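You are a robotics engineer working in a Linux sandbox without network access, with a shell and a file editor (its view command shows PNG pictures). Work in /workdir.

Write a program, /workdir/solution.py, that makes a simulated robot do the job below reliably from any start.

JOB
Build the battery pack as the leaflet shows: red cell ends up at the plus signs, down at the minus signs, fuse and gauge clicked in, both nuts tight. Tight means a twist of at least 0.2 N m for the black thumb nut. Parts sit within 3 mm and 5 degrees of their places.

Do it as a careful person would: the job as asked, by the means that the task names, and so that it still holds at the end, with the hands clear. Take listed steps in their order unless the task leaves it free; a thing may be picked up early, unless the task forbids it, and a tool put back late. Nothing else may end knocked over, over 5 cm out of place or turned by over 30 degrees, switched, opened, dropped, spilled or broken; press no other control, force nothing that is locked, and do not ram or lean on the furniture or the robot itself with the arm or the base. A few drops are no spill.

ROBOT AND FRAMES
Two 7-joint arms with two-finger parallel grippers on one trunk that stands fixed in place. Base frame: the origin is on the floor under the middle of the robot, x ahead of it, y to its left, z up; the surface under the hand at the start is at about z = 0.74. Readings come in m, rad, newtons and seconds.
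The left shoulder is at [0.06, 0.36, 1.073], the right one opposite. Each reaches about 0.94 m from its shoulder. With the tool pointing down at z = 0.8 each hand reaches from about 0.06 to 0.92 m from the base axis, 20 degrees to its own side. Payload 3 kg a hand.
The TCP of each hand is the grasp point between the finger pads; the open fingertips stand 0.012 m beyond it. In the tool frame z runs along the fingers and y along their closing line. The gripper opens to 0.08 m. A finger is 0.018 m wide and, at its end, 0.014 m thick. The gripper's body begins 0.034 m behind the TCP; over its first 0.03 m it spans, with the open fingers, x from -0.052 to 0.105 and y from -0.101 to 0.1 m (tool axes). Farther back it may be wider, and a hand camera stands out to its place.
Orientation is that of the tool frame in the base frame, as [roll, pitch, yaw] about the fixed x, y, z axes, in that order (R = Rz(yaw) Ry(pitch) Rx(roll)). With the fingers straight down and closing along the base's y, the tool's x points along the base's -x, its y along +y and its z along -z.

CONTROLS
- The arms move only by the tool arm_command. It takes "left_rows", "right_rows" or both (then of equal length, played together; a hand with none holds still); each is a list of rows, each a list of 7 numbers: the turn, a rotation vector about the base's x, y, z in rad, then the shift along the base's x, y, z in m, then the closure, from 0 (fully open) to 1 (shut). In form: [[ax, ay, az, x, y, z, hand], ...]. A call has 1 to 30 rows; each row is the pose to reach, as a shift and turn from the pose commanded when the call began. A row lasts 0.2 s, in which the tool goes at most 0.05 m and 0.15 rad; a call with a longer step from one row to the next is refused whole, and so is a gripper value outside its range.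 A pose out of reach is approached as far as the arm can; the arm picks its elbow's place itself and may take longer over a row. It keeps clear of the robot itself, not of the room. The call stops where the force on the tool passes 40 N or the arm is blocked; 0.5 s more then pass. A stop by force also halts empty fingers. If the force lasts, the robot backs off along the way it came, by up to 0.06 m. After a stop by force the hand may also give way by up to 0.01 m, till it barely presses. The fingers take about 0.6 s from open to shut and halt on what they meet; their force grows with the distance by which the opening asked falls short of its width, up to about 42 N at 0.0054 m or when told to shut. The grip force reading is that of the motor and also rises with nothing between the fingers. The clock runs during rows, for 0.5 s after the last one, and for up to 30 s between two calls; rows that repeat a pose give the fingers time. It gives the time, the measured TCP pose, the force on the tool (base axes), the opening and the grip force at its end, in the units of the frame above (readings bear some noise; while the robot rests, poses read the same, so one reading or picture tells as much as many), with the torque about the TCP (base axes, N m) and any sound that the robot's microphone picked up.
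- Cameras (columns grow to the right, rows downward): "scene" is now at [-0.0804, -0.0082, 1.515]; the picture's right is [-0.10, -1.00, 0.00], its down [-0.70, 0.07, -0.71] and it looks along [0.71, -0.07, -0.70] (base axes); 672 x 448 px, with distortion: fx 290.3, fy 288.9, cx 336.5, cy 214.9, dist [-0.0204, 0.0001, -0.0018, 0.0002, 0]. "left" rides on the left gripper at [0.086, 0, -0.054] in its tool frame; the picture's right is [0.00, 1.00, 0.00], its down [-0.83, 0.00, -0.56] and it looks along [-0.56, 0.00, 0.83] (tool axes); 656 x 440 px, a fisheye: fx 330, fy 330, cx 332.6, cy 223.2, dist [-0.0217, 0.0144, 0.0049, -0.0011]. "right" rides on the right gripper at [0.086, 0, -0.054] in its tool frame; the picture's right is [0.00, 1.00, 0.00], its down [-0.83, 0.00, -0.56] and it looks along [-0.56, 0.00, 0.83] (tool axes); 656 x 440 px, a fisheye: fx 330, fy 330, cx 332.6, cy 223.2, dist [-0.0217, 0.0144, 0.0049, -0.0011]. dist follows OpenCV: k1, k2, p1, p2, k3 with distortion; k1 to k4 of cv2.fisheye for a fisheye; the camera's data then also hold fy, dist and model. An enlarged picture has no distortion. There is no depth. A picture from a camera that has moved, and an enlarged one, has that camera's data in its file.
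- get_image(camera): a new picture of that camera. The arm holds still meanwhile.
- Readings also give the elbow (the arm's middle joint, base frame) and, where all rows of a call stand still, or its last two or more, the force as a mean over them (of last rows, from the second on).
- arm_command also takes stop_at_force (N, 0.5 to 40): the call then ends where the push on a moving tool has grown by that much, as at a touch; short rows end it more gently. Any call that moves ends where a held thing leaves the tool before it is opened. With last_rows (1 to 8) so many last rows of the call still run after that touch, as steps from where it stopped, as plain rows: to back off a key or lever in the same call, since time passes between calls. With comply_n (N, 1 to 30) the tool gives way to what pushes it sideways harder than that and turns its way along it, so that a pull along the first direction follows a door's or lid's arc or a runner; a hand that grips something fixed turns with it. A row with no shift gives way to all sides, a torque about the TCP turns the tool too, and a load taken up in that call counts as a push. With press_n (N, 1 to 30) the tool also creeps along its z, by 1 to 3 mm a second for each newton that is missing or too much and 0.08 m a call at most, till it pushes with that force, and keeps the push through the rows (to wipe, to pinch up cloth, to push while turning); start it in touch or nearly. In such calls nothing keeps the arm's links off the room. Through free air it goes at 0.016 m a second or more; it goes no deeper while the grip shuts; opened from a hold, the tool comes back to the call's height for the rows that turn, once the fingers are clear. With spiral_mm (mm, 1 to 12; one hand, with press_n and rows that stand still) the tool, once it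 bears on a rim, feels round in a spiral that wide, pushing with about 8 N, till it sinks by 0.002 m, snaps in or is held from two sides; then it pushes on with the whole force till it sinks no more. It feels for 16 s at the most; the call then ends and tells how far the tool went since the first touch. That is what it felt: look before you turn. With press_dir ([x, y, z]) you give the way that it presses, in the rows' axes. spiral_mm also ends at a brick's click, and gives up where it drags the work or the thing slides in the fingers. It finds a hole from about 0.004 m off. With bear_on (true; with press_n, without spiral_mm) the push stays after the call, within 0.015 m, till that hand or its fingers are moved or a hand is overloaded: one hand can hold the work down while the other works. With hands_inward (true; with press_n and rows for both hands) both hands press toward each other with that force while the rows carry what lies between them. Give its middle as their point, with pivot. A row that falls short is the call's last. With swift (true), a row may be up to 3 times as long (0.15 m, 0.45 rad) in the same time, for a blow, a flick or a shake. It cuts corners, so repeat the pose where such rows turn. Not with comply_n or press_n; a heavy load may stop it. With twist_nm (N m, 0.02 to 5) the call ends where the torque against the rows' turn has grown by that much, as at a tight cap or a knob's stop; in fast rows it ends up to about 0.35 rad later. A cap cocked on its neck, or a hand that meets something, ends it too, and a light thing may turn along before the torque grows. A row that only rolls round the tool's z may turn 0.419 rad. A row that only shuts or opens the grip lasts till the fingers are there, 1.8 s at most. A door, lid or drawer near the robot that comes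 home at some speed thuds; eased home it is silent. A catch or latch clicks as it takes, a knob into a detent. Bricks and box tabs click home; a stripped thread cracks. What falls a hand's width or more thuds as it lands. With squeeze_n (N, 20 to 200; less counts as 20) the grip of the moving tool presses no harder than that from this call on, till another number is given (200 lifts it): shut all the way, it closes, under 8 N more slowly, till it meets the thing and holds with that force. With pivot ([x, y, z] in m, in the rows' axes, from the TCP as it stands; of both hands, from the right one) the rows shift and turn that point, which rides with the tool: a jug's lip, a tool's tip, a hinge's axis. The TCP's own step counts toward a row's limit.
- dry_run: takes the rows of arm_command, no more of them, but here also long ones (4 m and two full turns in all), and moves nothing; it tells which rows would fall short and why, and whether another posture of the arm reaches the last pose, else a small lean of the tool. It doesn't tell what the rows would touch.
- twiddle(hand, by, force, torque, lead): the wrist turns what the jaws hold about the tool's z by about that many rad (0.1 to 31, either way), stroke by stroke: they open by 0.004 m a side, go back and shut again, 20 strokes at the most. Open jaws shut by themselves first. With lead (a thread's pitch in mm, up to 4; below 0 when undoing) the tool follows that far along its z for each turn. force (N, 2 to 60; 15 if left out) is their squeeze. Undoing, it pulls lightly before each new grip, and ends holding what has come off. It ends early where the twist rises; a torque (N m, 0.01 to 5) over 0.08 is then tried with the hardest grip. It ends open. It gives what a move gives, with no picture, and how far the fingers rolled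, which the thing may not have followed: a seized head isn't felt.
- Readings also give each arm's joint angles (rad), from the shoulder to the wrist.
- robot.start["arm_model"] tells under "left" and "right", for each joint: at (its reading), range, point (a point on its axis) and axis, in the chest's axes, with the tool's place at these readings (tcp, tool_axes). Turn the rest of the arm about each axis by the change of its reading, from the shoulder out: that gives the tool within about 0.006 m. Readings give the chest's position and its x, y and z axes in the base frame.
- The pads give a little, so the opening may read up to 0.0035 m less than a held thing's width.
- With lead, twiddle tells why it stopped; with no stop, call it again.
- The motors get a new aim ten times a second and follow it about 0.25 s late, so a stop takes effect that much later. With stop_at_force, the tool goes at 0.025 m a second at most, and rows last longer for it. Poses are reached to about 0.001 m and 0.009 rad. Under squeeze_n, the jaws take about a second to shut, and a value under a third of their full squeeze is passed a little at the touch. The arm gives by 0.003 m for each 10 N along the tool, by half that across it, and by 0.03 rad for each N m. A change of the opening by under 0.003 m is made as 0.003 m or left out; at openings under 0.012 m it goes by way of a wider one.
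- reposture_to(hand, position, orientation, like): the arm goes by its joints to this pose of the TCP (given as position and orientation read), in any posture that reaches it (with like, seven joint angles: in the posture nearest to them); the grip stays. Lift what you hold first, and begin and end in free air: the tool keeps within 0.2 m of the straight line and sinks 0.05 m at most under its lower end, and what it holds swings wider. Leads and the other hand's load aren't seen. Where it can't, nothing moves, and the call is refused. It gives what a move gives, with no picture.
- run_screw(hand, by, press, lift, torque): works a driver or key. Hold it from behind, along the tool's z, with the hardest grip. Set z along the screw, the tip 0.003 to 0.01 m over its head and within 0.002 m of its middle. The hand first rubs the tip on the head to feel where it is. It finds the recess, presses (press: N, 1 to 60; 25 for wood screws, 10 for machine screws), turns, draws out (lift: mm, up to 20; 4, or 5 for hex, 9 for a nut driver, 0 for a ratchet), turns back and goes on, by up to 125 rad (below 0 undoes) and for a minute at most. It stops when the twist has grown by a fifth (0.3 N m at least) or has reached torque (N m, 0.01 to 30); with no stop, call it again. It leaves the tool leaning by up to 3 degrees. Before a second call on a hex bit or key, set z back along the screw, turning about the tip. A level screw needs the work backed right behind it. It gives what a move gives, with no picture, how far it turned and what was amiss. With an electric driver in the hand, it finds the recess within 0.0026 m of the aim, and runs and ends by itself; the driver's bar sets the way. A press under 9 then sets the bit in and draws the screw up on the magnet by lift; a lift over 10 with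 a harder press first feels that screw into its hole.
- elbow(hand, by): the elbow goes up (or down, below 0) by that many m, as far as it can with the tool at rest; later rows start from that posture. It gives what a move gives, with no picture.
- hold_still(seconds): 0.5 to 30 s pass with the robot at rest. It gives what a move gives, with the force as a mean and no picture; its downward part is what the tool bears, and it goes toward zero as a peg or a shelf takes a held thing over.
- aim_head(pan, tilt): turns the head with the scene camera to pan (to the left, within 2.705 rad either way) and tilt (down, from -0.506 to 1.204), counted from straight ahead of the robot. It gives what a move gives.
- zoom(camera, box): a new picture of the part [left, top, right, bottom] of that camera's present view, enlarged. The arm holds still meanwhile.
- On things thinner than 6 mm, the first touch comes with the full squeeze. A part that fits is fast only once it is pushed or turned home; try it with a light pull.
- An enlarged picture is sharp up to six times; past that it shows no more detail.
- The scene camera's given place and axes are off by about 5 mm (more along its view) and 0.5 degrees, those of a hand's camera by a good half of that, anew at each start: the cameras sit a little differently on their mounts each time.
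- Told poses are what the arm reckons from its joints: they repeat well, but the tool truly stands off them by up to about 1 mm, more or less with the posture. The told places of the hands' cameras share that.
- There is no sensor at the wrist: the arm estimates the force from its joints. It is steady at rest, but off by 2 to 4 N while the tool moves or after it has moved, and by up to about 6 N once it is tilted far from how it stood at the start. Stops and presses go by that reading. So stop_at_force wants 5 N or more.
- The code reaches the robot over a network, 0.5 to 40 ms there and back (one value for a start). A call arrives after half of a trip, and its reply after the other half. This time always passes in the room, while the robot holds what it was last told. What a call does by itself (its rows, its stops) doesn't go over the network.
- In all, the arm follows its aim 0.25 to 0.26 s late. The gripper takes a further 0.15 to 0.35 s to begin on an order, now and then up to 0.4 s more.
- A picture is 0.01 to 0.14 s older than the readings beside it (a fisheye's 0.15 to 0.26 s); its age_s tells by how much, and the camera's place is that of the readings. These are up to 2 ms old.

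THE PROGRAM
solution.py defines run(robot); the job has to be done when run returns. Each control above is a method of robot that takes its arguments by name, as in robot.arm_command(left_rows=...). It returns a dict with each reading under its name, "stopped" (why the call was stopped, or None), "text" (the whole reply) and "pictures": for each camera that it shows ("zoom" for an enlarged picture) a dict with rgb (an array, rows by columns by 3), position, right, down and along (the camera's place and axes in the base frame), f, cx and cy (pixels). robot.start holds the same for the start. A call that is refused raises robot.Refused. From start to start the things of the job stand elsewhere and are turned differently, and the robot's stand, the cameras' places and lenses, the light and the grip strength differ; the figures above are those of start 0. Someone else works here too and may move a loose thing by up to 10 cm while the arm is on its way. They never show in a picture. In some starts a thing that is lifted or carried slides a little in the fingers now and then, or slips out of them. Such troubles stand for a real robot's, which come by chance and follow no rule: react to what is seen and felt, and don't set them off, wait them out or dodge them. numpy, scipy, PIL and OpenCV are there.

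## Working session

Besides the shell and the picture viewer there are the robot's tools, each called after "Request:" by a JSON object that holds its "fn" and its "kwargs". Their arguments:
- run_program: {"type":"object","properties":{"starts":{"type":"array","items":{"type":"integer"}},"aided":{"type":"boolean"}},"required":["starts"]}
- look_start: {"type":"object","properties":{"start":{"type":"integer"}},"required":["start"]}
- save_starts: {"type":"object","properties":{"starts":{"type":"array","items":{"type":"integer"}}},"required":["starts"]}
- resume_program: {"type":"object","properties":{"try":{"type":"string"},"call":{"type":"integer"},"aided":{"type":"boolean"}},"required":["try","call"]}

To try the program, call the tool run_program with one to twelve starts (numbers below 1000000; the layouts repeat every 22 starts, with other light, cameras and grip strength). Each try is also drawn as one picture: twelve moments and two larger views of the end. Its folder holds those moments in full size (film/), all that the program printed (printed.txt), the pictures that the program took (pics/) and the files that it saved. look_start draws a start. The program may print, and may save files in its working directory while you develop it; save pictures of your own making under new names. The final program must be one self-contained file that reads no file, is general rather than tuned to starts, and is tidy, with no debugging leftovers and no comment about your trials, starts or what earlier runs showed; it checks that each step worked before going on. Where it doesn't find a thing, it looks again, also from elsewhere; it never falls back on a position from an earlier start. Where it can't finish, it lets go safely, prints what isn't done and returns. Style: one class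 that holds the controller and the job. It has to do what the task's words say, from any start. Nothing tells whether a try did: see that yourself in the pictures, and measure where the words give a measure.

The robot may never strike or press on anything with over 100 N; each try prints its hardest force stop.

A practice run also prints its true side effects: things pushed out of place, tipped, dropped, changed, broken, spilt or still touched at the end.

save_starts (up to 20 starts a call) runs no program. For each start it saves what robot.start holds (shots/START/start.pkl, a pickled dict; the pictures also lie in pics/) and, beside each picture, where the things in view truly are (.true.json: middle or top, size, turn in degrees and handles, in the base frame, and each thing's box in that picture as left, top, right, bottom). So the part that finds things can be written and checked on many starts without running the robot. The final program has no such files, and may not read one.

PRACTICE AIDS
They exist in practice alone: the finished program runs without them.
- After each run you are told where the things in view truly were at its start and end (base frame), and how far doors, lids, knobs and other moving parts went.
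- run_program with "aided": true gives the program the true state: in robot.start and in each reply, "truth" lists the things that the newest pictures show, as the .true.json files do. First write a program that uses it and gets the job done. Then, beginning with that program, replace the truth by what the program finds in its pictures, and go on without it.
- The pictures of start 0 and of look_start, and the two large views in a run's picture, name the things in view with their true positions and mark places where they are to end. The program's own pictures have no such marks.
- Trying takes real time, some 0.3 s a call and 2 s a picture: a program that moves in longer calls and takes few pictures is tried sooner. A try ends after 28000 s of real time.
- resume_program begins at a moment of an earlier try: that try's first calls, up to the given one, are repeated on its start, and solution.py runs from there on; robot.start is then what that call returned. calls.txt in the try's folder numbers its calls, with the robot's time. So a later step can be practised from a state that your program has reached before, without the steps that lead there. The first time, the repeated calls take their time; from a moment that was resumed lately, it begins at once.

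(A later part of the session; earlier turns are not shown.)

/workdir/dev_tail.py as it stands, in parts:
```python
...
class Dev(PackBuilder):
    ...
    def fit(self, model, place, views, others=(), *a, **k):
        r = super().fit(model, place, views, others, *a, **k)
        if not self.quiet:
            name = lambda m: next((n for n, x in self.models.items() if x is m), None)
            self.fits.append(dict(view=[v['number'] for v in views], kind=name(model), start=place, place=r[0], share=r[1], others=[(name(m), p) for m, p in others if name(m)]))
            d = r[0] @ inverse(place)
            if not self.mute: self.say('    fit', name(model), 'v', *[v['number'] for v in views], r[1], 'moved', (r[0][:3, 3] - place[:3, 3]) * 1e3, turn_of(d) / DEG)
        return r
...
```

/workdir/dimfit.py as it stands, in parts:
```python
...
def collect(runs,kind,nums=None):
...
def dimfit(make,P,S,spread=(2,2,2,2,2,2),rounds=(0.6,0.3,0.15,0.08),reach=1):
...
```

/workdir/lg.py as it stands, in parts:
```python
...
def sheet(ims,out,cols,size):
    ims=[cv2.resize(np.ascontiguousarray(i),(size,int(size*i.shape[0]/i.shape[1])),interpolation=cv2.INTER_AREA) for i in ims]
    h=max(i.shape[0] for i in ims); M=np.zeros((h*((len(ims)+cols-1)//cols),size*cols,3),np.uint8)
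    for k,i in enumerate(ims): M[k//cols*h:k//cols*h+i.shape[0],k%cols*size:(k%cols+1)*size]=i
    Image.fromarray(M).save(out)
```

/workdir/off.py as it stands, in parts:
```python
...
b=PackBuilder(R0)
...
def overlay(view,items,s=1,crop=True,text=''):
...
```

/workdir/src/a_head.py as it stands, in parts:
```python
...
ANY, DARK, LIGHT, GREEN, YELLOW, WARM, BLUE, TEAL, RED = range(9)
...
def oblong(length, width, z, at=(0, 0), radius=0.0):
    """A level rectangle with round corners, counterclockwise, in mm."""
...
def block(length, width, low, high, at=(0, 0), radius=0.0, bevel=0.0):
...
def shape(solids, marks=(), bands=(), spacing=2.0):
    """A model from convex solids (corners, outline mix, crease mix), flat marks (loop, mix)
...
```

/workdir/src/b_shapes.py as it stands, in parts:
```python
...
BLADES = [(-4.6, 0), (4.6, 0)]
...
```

View /workdir/v/a.png

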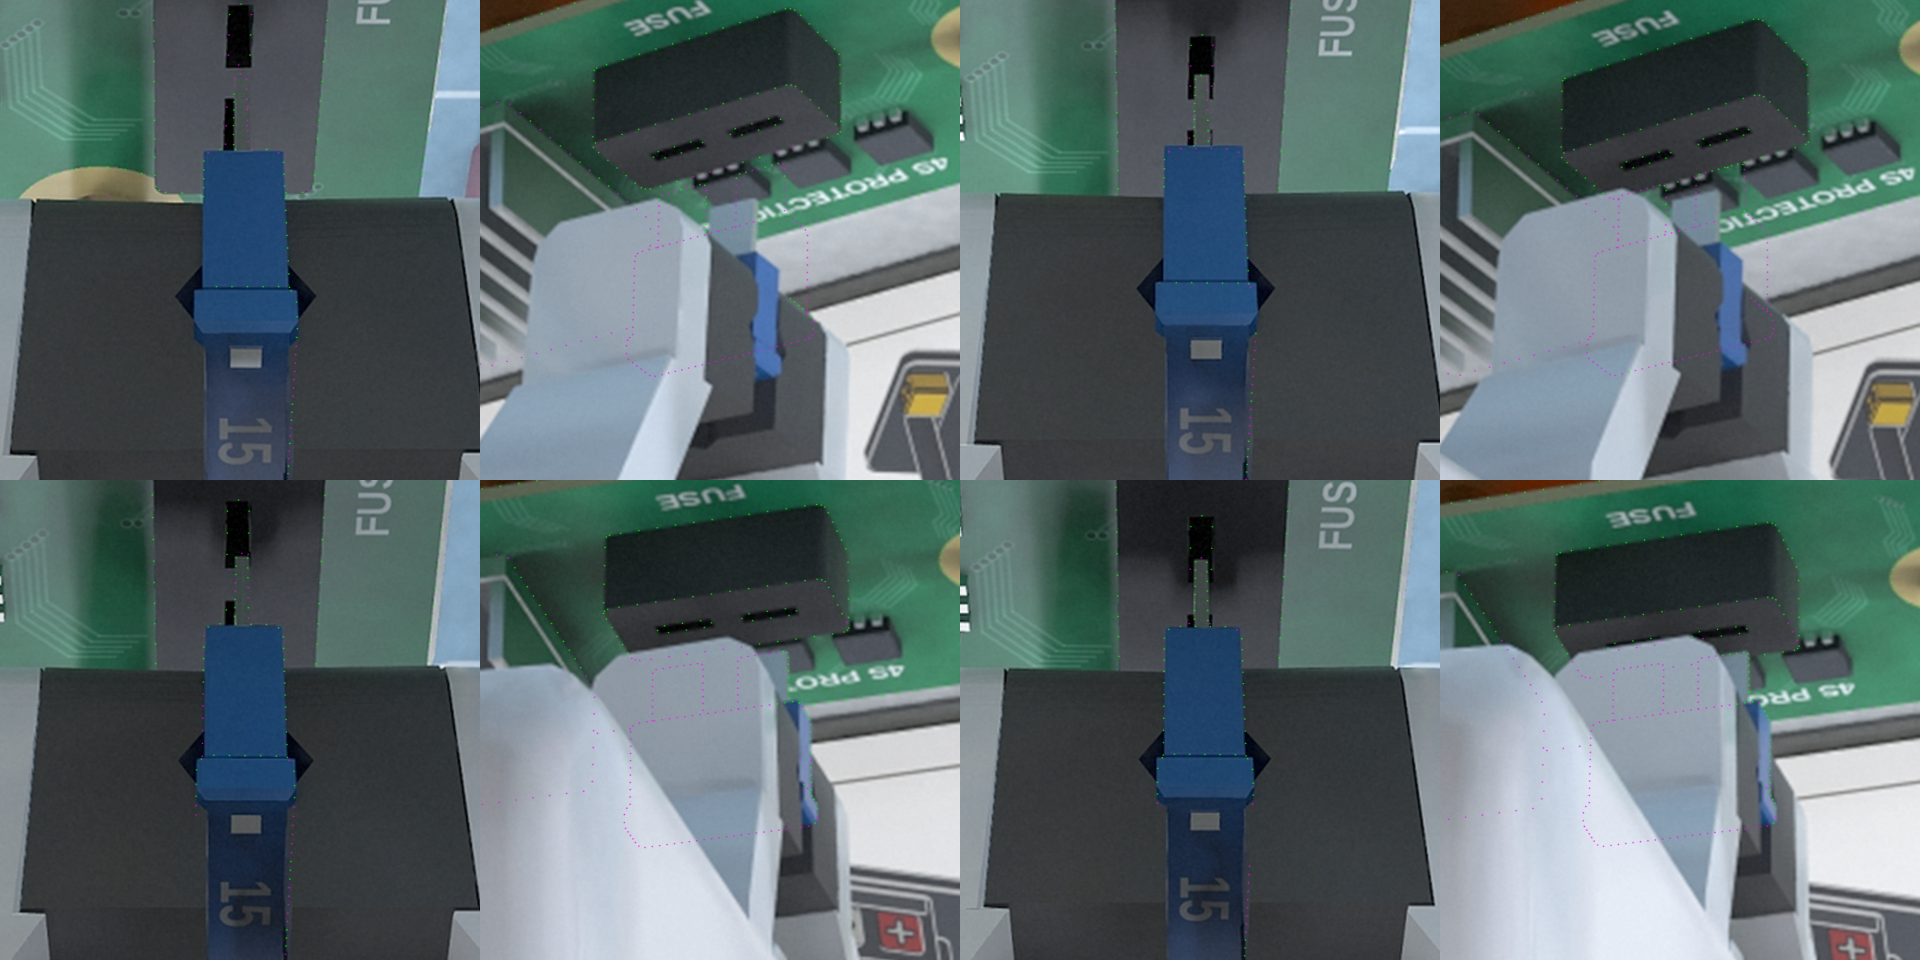

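```bash
cd /workdir && export OMP_NUM_THREADS=1 && cat > p6.py <<'EOF'
exec(open('dimfit.py').read())
def make(L=18.2,W=4.6,HL=19.2,HW=5.2,h0=9.6,H=12.4,bv=.5,mx=6.9,ml=1.8,mw=1.8,pl=-6.9):
    return shape([(block(L, W, 0, h0+.6, bevel=0.3), BLUE, None), (block(HL, HW, h0, H, bevel=bv), BLUE, None)]
                 + [(block(5.25, 0.7, pl, 0.3, at), ANY, None) for at in BLADES],[(oblong(ml,mw,H+.05,(k*mx,0)),WARM) for k in (1,-1)], spacing=0.8)
S=collect(['024_start8'],'fuse',(331,337,342,345))+collect(['023_start8'],'fuse',(283,290,295,298,305,313,314,328,399))
print([s[0]['number'] for s in S])
P=dimfit(make,dict(L=18.2,W=4.6,HL=19.2,HW=5.2,H=12.4,bv=.5,mx=6.9,ml=1.8,mw=1.8,pl=-6.9),S,(2,2,2,3,3,3),rounds=(.3,.2,.1),reach=1.4)
m=make(**P);ims=[]
for v,p,o in S[:8]:
    q,s=b.fit(m,p,[v],o,(2,2,2,3,3,3),2);ims.append(overlay(v,[(m,q,o)],2,text=f'{s:.2f} {(q-p)[:3,3]*1e3}'))
sheet(ims,'v/a.png',4,400)
EOF
python p6.py
```

```text
[331, 337, 342, 345, 283, 290, 295, 298, 305, 313, 314, 328, 399]
0.3 0.85 {'L': 18.2, 'W': 4.6, 'HL': 19.2, 'HW': 5.5, 'H': 12.4, 'bv': 0.5, 'mx': 7.2, 'ml': 1.5, 'mw': 1.5, 'pl': -7.2}
0.2 0.863 {'L': 18.4, 'W': 4.6, 'HL': 19.4, 'HW': 5.3, 'H': 12.4, 'bv': 0.5, 'mx': 7.2, 'ml': 1.5, 'mw': 1.5, 'pl': -7.2}
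0.1 0.867 {'L': 18.4, 'W': 4.5, 'HL': 19.4, 'HW': 5.3, 'H': 12.4, 'bv': 0.5, 'mx': 7.2, 'ml': 1.5, 'mw': 1.6, 'pl': -7.2}
```

View /workdir/v/a.png

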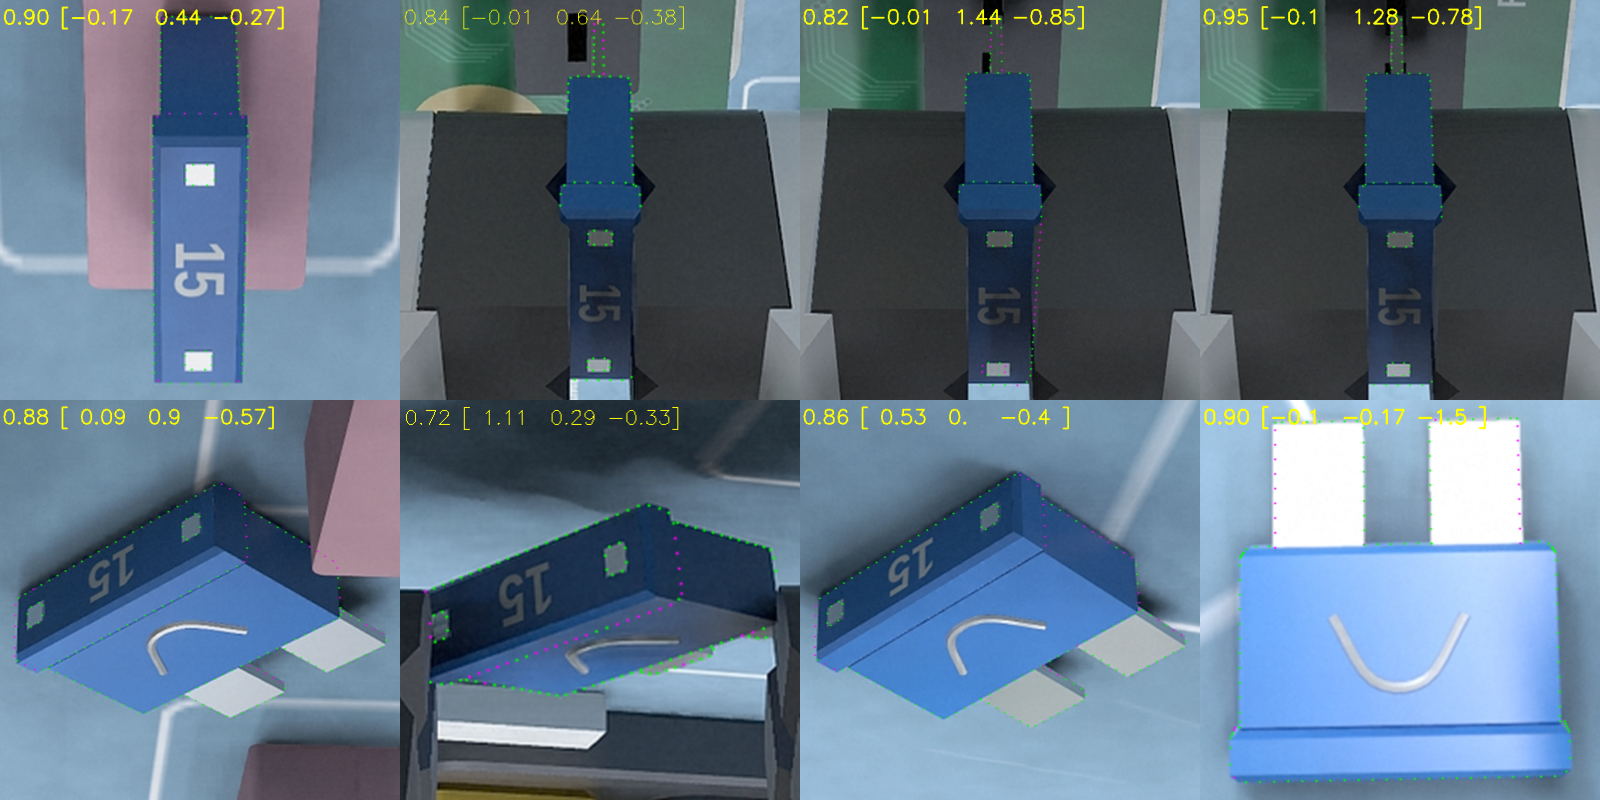

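```bash
cd /workdir; wc -l src/*; cat build.py ed.py; cat src/a_head.py src/b_shapes.py
```

```text
  174 src/a_head.py
  159 src/b_shapes.py
  305 src/c_robot.py
  155 src/d_vision.py
  241 src/e_survey.py
   89 src/f_plan.py
  164 src/g_handle.py
  100 src/h_plug.py
  118 src/i_job.py
 1505 total
import sys,glob
s=''.join(open(f).read() for f in sorted(glob.glob('/workdir/src/[a-y]_*.py')))
if len(sys.argv)>1: s+=open('/workdir/dev_tail.py').read()+open('/workdir/'+sys.argv[1]).read()+''.join('\n'+a for a in sys.argv[2:])+'\n'
else: s+=open('/workdir/src/z_run.py').read()
open('/workdir/solution.py','w').write(s)
def sub(f,a,b,n=1):
    f=f if '/' in f or '.' in f else __import__('glob').glob(f'/workdir/src/{f}_*.py')[0]
    s=open(f).read(); assert a in s,(f,a); open(f,'w').write(s.replace(a,b,n))
def cut(f,a,z,b):
    """replace from a up to (not including) z"""
    f=f if '/' in f or '.' in f else __import__('glob').glob(f'/workdir/src/{f}_*.py')[0]
    s=open(f).read(); i=s.index(a); j=s.index(z,i+1) if z else len(s); open(f,'w').write(s[:i]+b+s[j:])
"""Builds the battery pack of the leaflet with two arms, guided by shape models of its parts."""

from itertools import product

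import cv2
import numpy as np
from scipy import ndimage
from scipy.optimize import least_squares
from scipy.spatial import ConvexHull, cKDTree
from scipy.spatial.transform import Rotation

MM = 1e-3
DEG = np.pi / 180
X, Y, Z = np.eye(3)
DOWN = np.diag([-1.0, 1.0, -1.0])

# An edge is sought where one of these mixes of log(R, G, B) falls from its inside to its outside.
ANY, DARK, LIGHT, GREEN, YELLOW, WARM, BLUE, TEAL, RED = range(9)
MIXES = np.array([[0, 0, 0], [-.33, -.33, -.33], [.33, .33, .33], [-.6, 1, -.4], [.5, .5, -1],
                  [1, 0, -1], [-1, 0, 1], [-1, 1, 0], [1, -1, 0]], np.float32)


def turn(vector):
    return Rotation.from_rotvec(vector).as_matrix()


def turn_of(matrix):
    return Rotation.from_matrix(matrix[..., :3, :3]).as_rotvec()


def pose(position=(0, 0, 0), axes=np.eye(3)):
    """One frame, or many if several positions or axes are given."""
    result = np.zeros(np.broadcast_shapes(np.shape(position)[:-1], np.shape(axes)[:-2]) + (4, 4))
    result[..., :3, :3], result[..., :3, 3], result[..., 3, 3] = axes, position, 1
    return result


def spun(degrees):
    """Frames turned about z."""
    return pose(axes=turn(np.multiply.outer(np.multiply(degrees, DEG), Z)))


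def inverse(frame):
    return pose(-frame[:3, :3].T @ frame[:3, 3], frame[:3, :3].T)


def carry(frame, points):
    if frame.ndim == 2:
        return points @ frame[:3, :3].T + frame[:3, 3]
    return points @ frame[:, :3, :3].transpose(0, 2, 1) + frame[:, None, :3, 3]


def shifted(frame, shift):
    return pose(frame[..., :3, 3] + shift, frame[..., :3, :3])


def nudged(frame, change, about=None):
    """The frame shifted by change[:3] and turned by change[3:], at its own origin or in the frame about."""
    about = pose(frame[:3, 3]) if about is None else about
    return about @ pose(change[:3], turn(change[3:])) @ inverse(about) @ frame


def spreads(values):
    """Shifts in mm and turns in degrees, three of each by turns, in m and rad."""
    return np.multiply(values, np.resize(np.repeat([MM, DEG], 3), len(values)))


def unit(vectors):
    return vectors / (np.linalg.norm(vectors, axis=-1, keepdims=True) + 1e-12)


def oblong(length, width, z, at=(0, 0), radius=0.0):
    """A level rectangle with round corners, counterclockwise, in mm."""
    points = []
    for quarter, corner in enumerate([(1, 1), (-1, 1), (-1, -1), (1, -1)]):
        middle = np.add(at, np.multiply(corner, (length / 2 - radius, width / 2 - radius)))
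        for angle in (quarter + np.linspace(0, 1, 4 if radius else 1)) * np.pi / 2:
            points.append([*(middle + radius * np.array([np.cos(angle), np.sin(angle)])), z])
    return np.array(points)


def circle(diameter, z, at=(0, 0), sides=32):
    angle = np.arange(sides) * 2 * np.pi / sides
    return np.stack([at[0] + diameter / 2 * np.cos(angle), at[1] + diameter / 2 * np.sin(angle),
                     np.full(sides, z)], 1)


def block(length, width, low, high, at=(0, 0), radius=0.0, bevel=0.0):
    inner = (length - 2 * bevel, width - 2 * bevel)
    rings = [oblong(*inner, z, at, radius) for z in (low, high)]
    if bevel:
        rings += [oblong(*size, z, at) for z in (low + bevel, high - bevel)
                  for size in ((length, inner[1]), (inner[0], width))]
    return np.vstack(rings)


def rod(diameter, low, high, at=(0, 0), sides=32):
    return np.vstack([circle(diameter, z, at, sides) for z in (low, high)])


def upright(loop, y):
    """A level loop stood up on the wall at y, facing away from the origin."""
    stood = np.stack([loop[:, 0], np.full(len(loop), y), loop[:, 1]], 1)
    return stood if y < 0 else stood[::-1]


def girth(points):
    return np.median(np.ptp(points, axis=0)) * MM


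def shape(solids, marks=(), bands=(), spacing=2.0):
    """A model from convex solids (corners, outline mix, crease mix), flat marks (loop, mix)
    and the edges of bands round its z axis (loop, the way out of the band, mix)."""
    planes, corners, lines = [], [], []
    for points, rim, crease in solids:
        hull = ConvexHull(points)
        planes.append(np.unique(hull.equations.round(6), axis=0) * [1, 1, 1, MM])
        corners.append(points[hull.vertices] * MM)
        for face, neighbours in enumerate(hull.neighbors):
            for skipped, other in enumerate(neighbours):
                one, two = hull.equations[face, :3], hull.equations[other, :3]
                if other > face and one @ two < 0.9999 and rim is not None:
                    start, end = points[np.delete(hull.simplices[face], skipped)]
                    sharp = crease is not None and one @ two < 0.5
                    lines.append((start, end, one, two, one + two, rim, crease if sharp else -1, girth(points)))
    for loop, mix in marks:
        following = np.roll(loop, -1, axis=0)
        normal = unit(np.cross(loop, following).sum(0))
        lines += [(start, end, normal, normal, np.cross(end - start, normal), -1, mix, girth(loop))
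                  for start, end in zip(loop, following)]
    for loop, out, mix in bands:
        for start, end in zip(loop, np.roll(loop, -1, axis=0)):
            normal = unit((start + end) * [1, 1, 0])
            lines.append((start, end, normal, normal, out, -1, mix, girth(loop)))
    samples = []
    for start, end, *rest in lines:
        length = np.linalg.norm(end - start)
        count = max(1, round(length / spacing))
        samples += [((start + (end - start) * (k + 0.5) / count) * MM, (end - start) / length, *rest,
                     length / count / spacing) for k in range(count)]
    names = ("point", "tangent", "face1", "face2", "out", "rim", "crease", "girth", "weight")
    model = {name: np.array(column) for name, column in zip(names, zip(*samples))}
    return dict(model, planes=planes, corners=corners, extent=np.vstack(corners))


def skin(solids, spacing):
    """Points spread over the surfaces of convex solids (corners in m), their corners among them."""
    points = [np.vstack(solids)]
    for corners in solids:
        for a, b, c in corners[ConvexHull(corners).simplices]:
            count = int(2 * max(np.linalg.norm(side) for side in (b - a, c - a, c - b)) / spacing) + 1
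            one, two = (share.ravel() / count for share in np.indices((count + 1, count + 1)))
            points.append((a + one[:, None] * (b - a) + two[:, None] * (c - a))[one + two <= 1.001])
    points = np.vstack(points)
    first = np.unique(np.floor(points / spacing), axis=0, return_index=True)[1]
    return points[np.union1d(first, np.arange(sum(map(len, solids))))]




def attitude(swing, yaw):
    """Tool axes: straight down with that yaw, then leant by the level rotation vector swing."""
    return turn(swing) @ turn(np.multiply.outer(yaw, Z)) @ DOWN


def swing_and_yaw(tool):
    across = np.cross(-Z, tool[:3, 2])
    swing = unit(across) * np.arctan2(np.linalg.norm(across), -tool[2, 2])
    level = turn(-swing) @ tool[:3, :3] @ DOWN
    return swing, np.arctan2(level[1, 0], level[0, 0])


def wrapped(angle):
    return (angle + np.pi) % (2 * np.pi) - np.pi
# The kit, in mm. In each part's own frame x points right and y back as the leaflet shows it, z up.
POSTS = [(-62, 0), (62, 0)]
PEGS = [(-24, 0), (24, 0)]
PLUS_SLOTS = [(x, y) for x in (-36, 12) for y in (12, -12)]
MINUS_SLOTS = [(x, y) for x in (-12, 36) for y in (12, -12)]
FOAMS = [(x, y) for x in (-173, -227, -281, -335) for y in (-125, -63)]
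FOAM_TOP = 22
FUSE_STAND = (165, -36.3, 9.4)
FUSE_SOCKET, GAUGE_SOCKET, SOCKET_TOP = (-34, -10), (34, -11), 10.6
SOCKETS = dict(fuse=FUSE_SOCKET, gauge=GAUGE_SOCKET)
PINS = [(2.54 * k, 3) for k in range(-3, 4)] + [(-7.62, -3), (-5.08, -3)]
BLADES = [(-4.6, 0), (4.6, 0)]
MAT_TOP = 0.748
FLIPPED, ON_BACK, ON_FRONT = (pose(axes=turn(X * angle * DEG)) for angle in (180, -90, 90))
SEATS = dict(cell=38.4, frame=59.5, link=71, board=80.6, fuse=91.2, gauge=91.2, hood=78.5, nut=110.5)

PLAY = 8 * MM    # by how much the jaws open wider than what they take
HOP = 3.0        # the cost of setting a part down on the way, against those of grips and postures

# The hand, in mm in the tool's frame; a finger as it stands when shut.
CAMERA_AXES = np.array([[0, 1, 0], [-0.83, 0, -0.56], [-0.56, 0, 0.83]])
FINGER = [np.vstack([oblong(13, 14, 12, (0, 7)), block(18, 14, -6, 9.5, (0, 7))]),
          np.vstack([oblong(18, 6, -6, (0, 11)), block(21, 15.5, -37, -27, (0, 18.75))])]
PALM = [np.vstack([oblong(34, 180, -35), oblong(42, 204, -46), oblong(64, 204, -103)]),
        block(20, 30, -78, -44, (-42, 0)), block(24, 22, -21, 1) @ CAMERA_AXES + [86, 0, -54],
        np.vstack([oblong(9, 10, -61, (85, 0)), oblong(9, 10, -84, (28, 0))]),
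        rod(100, -160, -103, sides=12), rod(150, -260, -170, sides=12)]


def make_models():
    holder = shape(
        [(block(150, 64, 0, 6, radius=4), None, None), (block(104, 56, 6, 38, radius=5), DARK, ANY),
         (block(16, 15.6, 6, 15.5, (66, -20), bevel=1), YELLOW, None)]
        + [(rod(10.9, 6, 59, at, 24), DARK, ANY) for at in POSTS]
        + [(np.vstack([rod(5.8, 59, 115, at, 24), circle(3, 117, at, 24)]), ANY, None) for at in POSTS],
        [(circle(19, 38, at), DARK) for at in PLUS_SLOTS + MINUS_SLOTS]
        + [(upright(oblong(17.2, 17.3, 0, (x, 23.8), 2), -28), mix)
           for slots, mix in ((PLUS_SLOTS, RED), (MINUS_SLOTS, LIGHT)) for x, _ in slots[::2]])
    mat = shape([(block(768, 329, -8, 0, (0, -25), 8), None, None)],
                [(oblong(762.7, 323.4, 0, (0, -25), 6), YELLOW), (oblong(757.8, 317.8, 0, (0, -25), 4), BLUE)],
                spacing=10)
    stand = shape([(block(27, 14, -9, 0, radius=0.8), WARM, None)], [(oblong(6.1, 1.7, 0, at), DARK) for at in BLADES],
                  spacing=1)
    rails = shape([(block(30, 16, 0, 9.4, (232, -36)), WARM, None)]
                  + [(block(6.3, 40, 0, 8, (x, -120)), WARM, None) for x in (191, 281)])
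    foam = shape([(block(27.8, 27.8, 0, FOAM_TOP, radius=3), WARM, LIGHT)], [(circle(19.5, FOAM_TOP), DARK)],
                 spacing=1.5)
    cell = shape([(np.vstack([rod(18.4, -31.8, 31.3), rod(17, -32.5, 32)]), TEAL, None)],
                 [(circle(15.2, 32), RED), (circle(7.4, 32.05, sides=16), BLUE), (circle(14, -32.5)[::-1], RED)],
                 [(circle(18.41, 26), Z, RED), (circle(18.41, 21), -Z, RED)])
    frame = shape(
        [(block(144, 54, 0, 10, radius=4.7), ANY, LIGHT)] + [(rod(14, 10, 21, at, 24), ANY, None) for at in POSTS]
        + [(np.vstack([block(7, 7, 10, 17.5, at), oblong(4, 4, 20.2, at)]), ANY, None) for at in PEGS],
        [(circle(19.6, 10, at), ANY) for at in PLUS_SLOTS + MINUS_SLOTS]
        + [(circle(7, 21, at, 16), DARK) for at in POSTS])
    link = shape([(block(43, 43, 0, 1.5, radius=6), WARM, None), (block(18, 18, 1.5, 9.5, radius=2), ANY, ANY)],
                 [(oblong(7.7, 7.7, 9.5), DARK)], spacing=1.5)
    board = shape(
        [(block(140, 50, 0, 1.6, radius=3), GREEN, None), (block(22, 30, 1.6, 14.6), ANY, None),
         (block(24, 11.1, 1.6, SOCKET_TOP, FUSE_SOCKET, 1), DARK, ANY),
         (block(28, 13, 1.6, SOCKET_TOP, GAUGE_SOCKET, 1), DARK, ANY)],
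        [(circle(14.1, 1.6, at), WARM) for at in POSTS] + [(circle(6.9, 1.6, at, 16), BLUE) for at in POSTS]
        + [(oblong(5.9, 1.4, SOCKET_TOP, np.add(FUSE_SOCKET, at)), DARK) for at in BLADES]
        + [(oblong(1.4, 1.4, SOCKET_TOP, np.add(GAUGE_SOCKET, at)), DARK) for at in PINS])
    fuse = shape([(block(18.2, 4.6, 0, 10.2, bevel=0.5), BLUE, None), (block(19.2, 5.2, 9.6, 12.4, bevel=0.5), BLUE, None)]
                 + [(block(5.25, 0.7, -6.9, 0.3, at), ANY, None) for at in BLADES], spacing=0.8)
    case = np.vstack([oblong(28 - 2 * inset, 12.9 - 2 * inset, z, radius=0.3 if inset else 0.9)
                      for inset, z in ((1.2, 0), (0, 1.2), (0, 11.7), (1.2, 12.9))])
    gauge = shape([(case, DARK, None)] + [(block(0.8, 0.8, -6.9, 0.3, at), ANY, None) for at in PINS],
                  [(oblong(3.9, 8.2, 13.1, (5 * k - 10, 0)), mix)
                   for k, mix in enumerate((RED, WARM, GREEN, GREEN, GREEN))], spacing=1.2)
    hood = shape([(block(148, 58, 0, 32, radius=4), YELLOW, ANY)],
                 [(circle(6.8, 32, at, 16), DARK) for at in POSTS]
                 + [(oblong(55.8, 29.8, 32, (-16, 0)), DARK), (oblong(29.6, 13.7, 32, (34, -11), 1.5), DARK)])
    lobes = circle(1, 0, sides=72) * np.resize(23.5 - 1.2 * np.cos(np.arange(6) * np.pi / 3), (72, 1)) + 16.5 * Z
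    knob = carry(spun(15), np.vstack([rod(25.7, 5.5, 15, sides=12), circle(22, 16.4, sides=12)]))
    nut = shape([(knob, DARK, None), (rod(16, 0, 5.5), None, None)], [(lobes, ANY)], spacing=1.3)
    lean = turn(X * 62 * DEG).T
    leaflet = shape([(np.vstack([oblong(420, 297, 0, (0, 148.5)) @ lean, oblong(420, 170, -2, (0, 86))]), LIGHT, None)],
                    [(oblong(133, 52.5, 0.1, (127.5, 45.8), 3) @ lean, YELLOW),
                     (oblong(50, 26.5, 0.1, (113, 44.8)) @ lean, DARK)], spacing=6)
    socket = shape([(block(26, 12, -9, 0), DARK, ANY)], spacing=1.5)
    return dict(leaflet=leaflet, holder=holder, mat=mat, stand=stand, rails=rails, foam=foam, socket=socket, cell=cell,
                frame=frame, link=link, board=board, fuse=fuse, gauge=gauge, hood=hood, nut=nut)


def pinches(point, closing, width, leans, cost=0.0, up=Z, lifts=(0,), rolls=(0,), sides=(1, -1)):
    """Ways to hold a part, as (tool frame in the part's frame, width, cost).

    The pads close along closing, centred over point, their lowest corners level with it or lifts higher."""
    result = []
    for lift, lean, roll, side in product(lifts, leans, rolls, sides):
        along = turn(side * closing * lean * DEG) @ -up
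        axes = np.stack([np.cross(side * closing, along), side * closing, along], 1) @ turn(X * roll * DEG)
        pad = np.vstack([oblong(size, width + 4, z - 3) for size, z in ((13, 12), (18, 9.5))]) @ axes.T
        centre = point + up * (lift - (pad @ up).min()) - 3 * axes[:, 2]
        result.append((pose(centre * MM, axes), width * MM,
                       cost + 0.3 * lift + 0.4 * (lean / 30) ** 2 + (roll / 8) ** 2))
    return result


def snatches(corners, up, low, leans, rolls=(0,), angles=range(0, 180, 15)):
    """Rough ways to hold these corners from any side, good enough to move a part to a better place."""
    result = []
    for angle in angles:
        closing = turn(up * angle * DEG) @ X
        across = np.cross(up, closing)
        reach = corners @ closing
        ends = [(corners[abs(reach - end) < 1.5] @ across).mean() for end in (reach.min(), reach.max())]
        point = closing * (reach.min() + reach.max()) / 2 + across * np.mean(ends) + up * low
        skew = min(abs(ends[0] - ends[1]) / np.ptp(reach), 1)
        result += pinches(point, closing, np.ptp(reach), leans, 3 * skew, up, rolls=rolls)
    return result


def make_kinds(models):
    """For each kind of part: how many there are, its symmetry, the ways it rests, its colours and its grips."""
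    leans = (0, 7, -7, 14, -14, 22, -22, 30, -30, 38, -38, 46, -46)
    steep = (0, 15, -15, 30, -30, 40, -40, 45, -45, 50, -50)
    level, dark = [pose()], (0, -0.5, -0.5)
    return dict(
        hood=dict(
            count=1, turns=1, rests=level, colours=[((0.5, 0.5, -1), 0.8, 0.4)],
            firm=[grip for x in (0, 20, -20, 38, -38, 55, -55) for grip in pinches((x, 0, 18), Y, 58, leans, abs(x) / 50)]),
        board=dict(
            count=1, turns=1, rests=level, colours=[((-0.6, 1, -0.4), 0.14, 0.25)],
            firm=pinches((0, 0, 3.5), Y, 30, leans) + pinches((0, 6, 5), X, 22, leans, 2)
            + [grip for x in (30, -30, 50, -50) for grip in pinches((x, 0, -3), Y, 50, leans, 2 + abs(x) / 50)]),
        frame=dict(
            count=1, turns=2, rests=level, colours=[((1, 0, 0), 0.3, 0.35)],
            firm=[grip for x in (0, 20, 40, 58) for grip in pinches((x, 0, 2.5), Y, 54, leans, x / 50)]
            + [grip for closing in (X, Y) for grip in pinches((24, 0, 11), closing, 7, leans, 3)]),
        cell=dict(
            count=8, turns=24, rests=[pose(), FLIPPED], stands=level, nests=[(32.5, pose()), (32.5, FLIPPED)],
            lifts=(13, 16, 20), colours=[((-1, 1, 0), 0.12, 0.1)],
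            firm=[grip for up in (Z, -Z) for lean in leans
                  for grip in pinches(up * (21 - abs(lean) / 12), Y, 18.4, [lean], up=up, sides=[1])]),
        link=dict(
            count=2, turns=4, rests=level, colours=[((1, 0, -1), 0.6, 0.35)],
            firm=pinches((0, 0, 2.7), Y, 18, leans, lifts=(0, 2), sides=[1]),
            rough=snatches(models["link"]["corners"][1] / MM, Z, 2.5, range(-36, 37, 4), (0, 8, -8, 14, -14),
                           range(0, 90, 15))),
        fuse=dict(
            count=1, turns=2, rests=[ON_FRONT, ON_BACK], colours=[((-1, 0, 1), 0.25, 0.25)],
            firm=pinches((0, 0, 2.5), Y, 5, leans[:9], sides=[1]),
            weak=pinches(9 * Z - 1.7 * Y, X, 18.6, np.outer((1, -1), (0, 15, 30, 34, 40, 46, 50, 53)).ravel(), up=Y),
            rough=snatches(np.vstack(models["fuse"]["corners"][:2]) / MM, Y, -1.7, leans[5:], angles=range(-45, 46, 15))),
        nut=dict(
            count=2, turns=12, rests=level, lifts=(5,), colours=[(dark, 0.45, 0.5)],
            firm=pinches((0, 0, 4), Y, 25.2, leans, sides=[1])),
        gauge=dict(
            count=1, turns=1, rests=[ON_FRONT], stands=[ON_FRONT, ON_BACK], nests=[(FOAM_TOP, pose())],
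            colours=[(dark, 0.45, 0.45), ((0.7, 0.3, -1), 0.75, 0.03)],
            firm=pinches((0, 0, 3), Y, 13, leans[:9]),
            weak=[grip for up in (Y, -Y) for grip in pinches(13 * Z - 5 * up, X, 28, steep, up=up, lifts=(0, 2, 4))],
            rough=[grip for up in (Y, -Y) for low in (-5, -1)
                   for grip in snatches(models["gauge"]["extent"] / MM, up, low, leans[:9])]))
```

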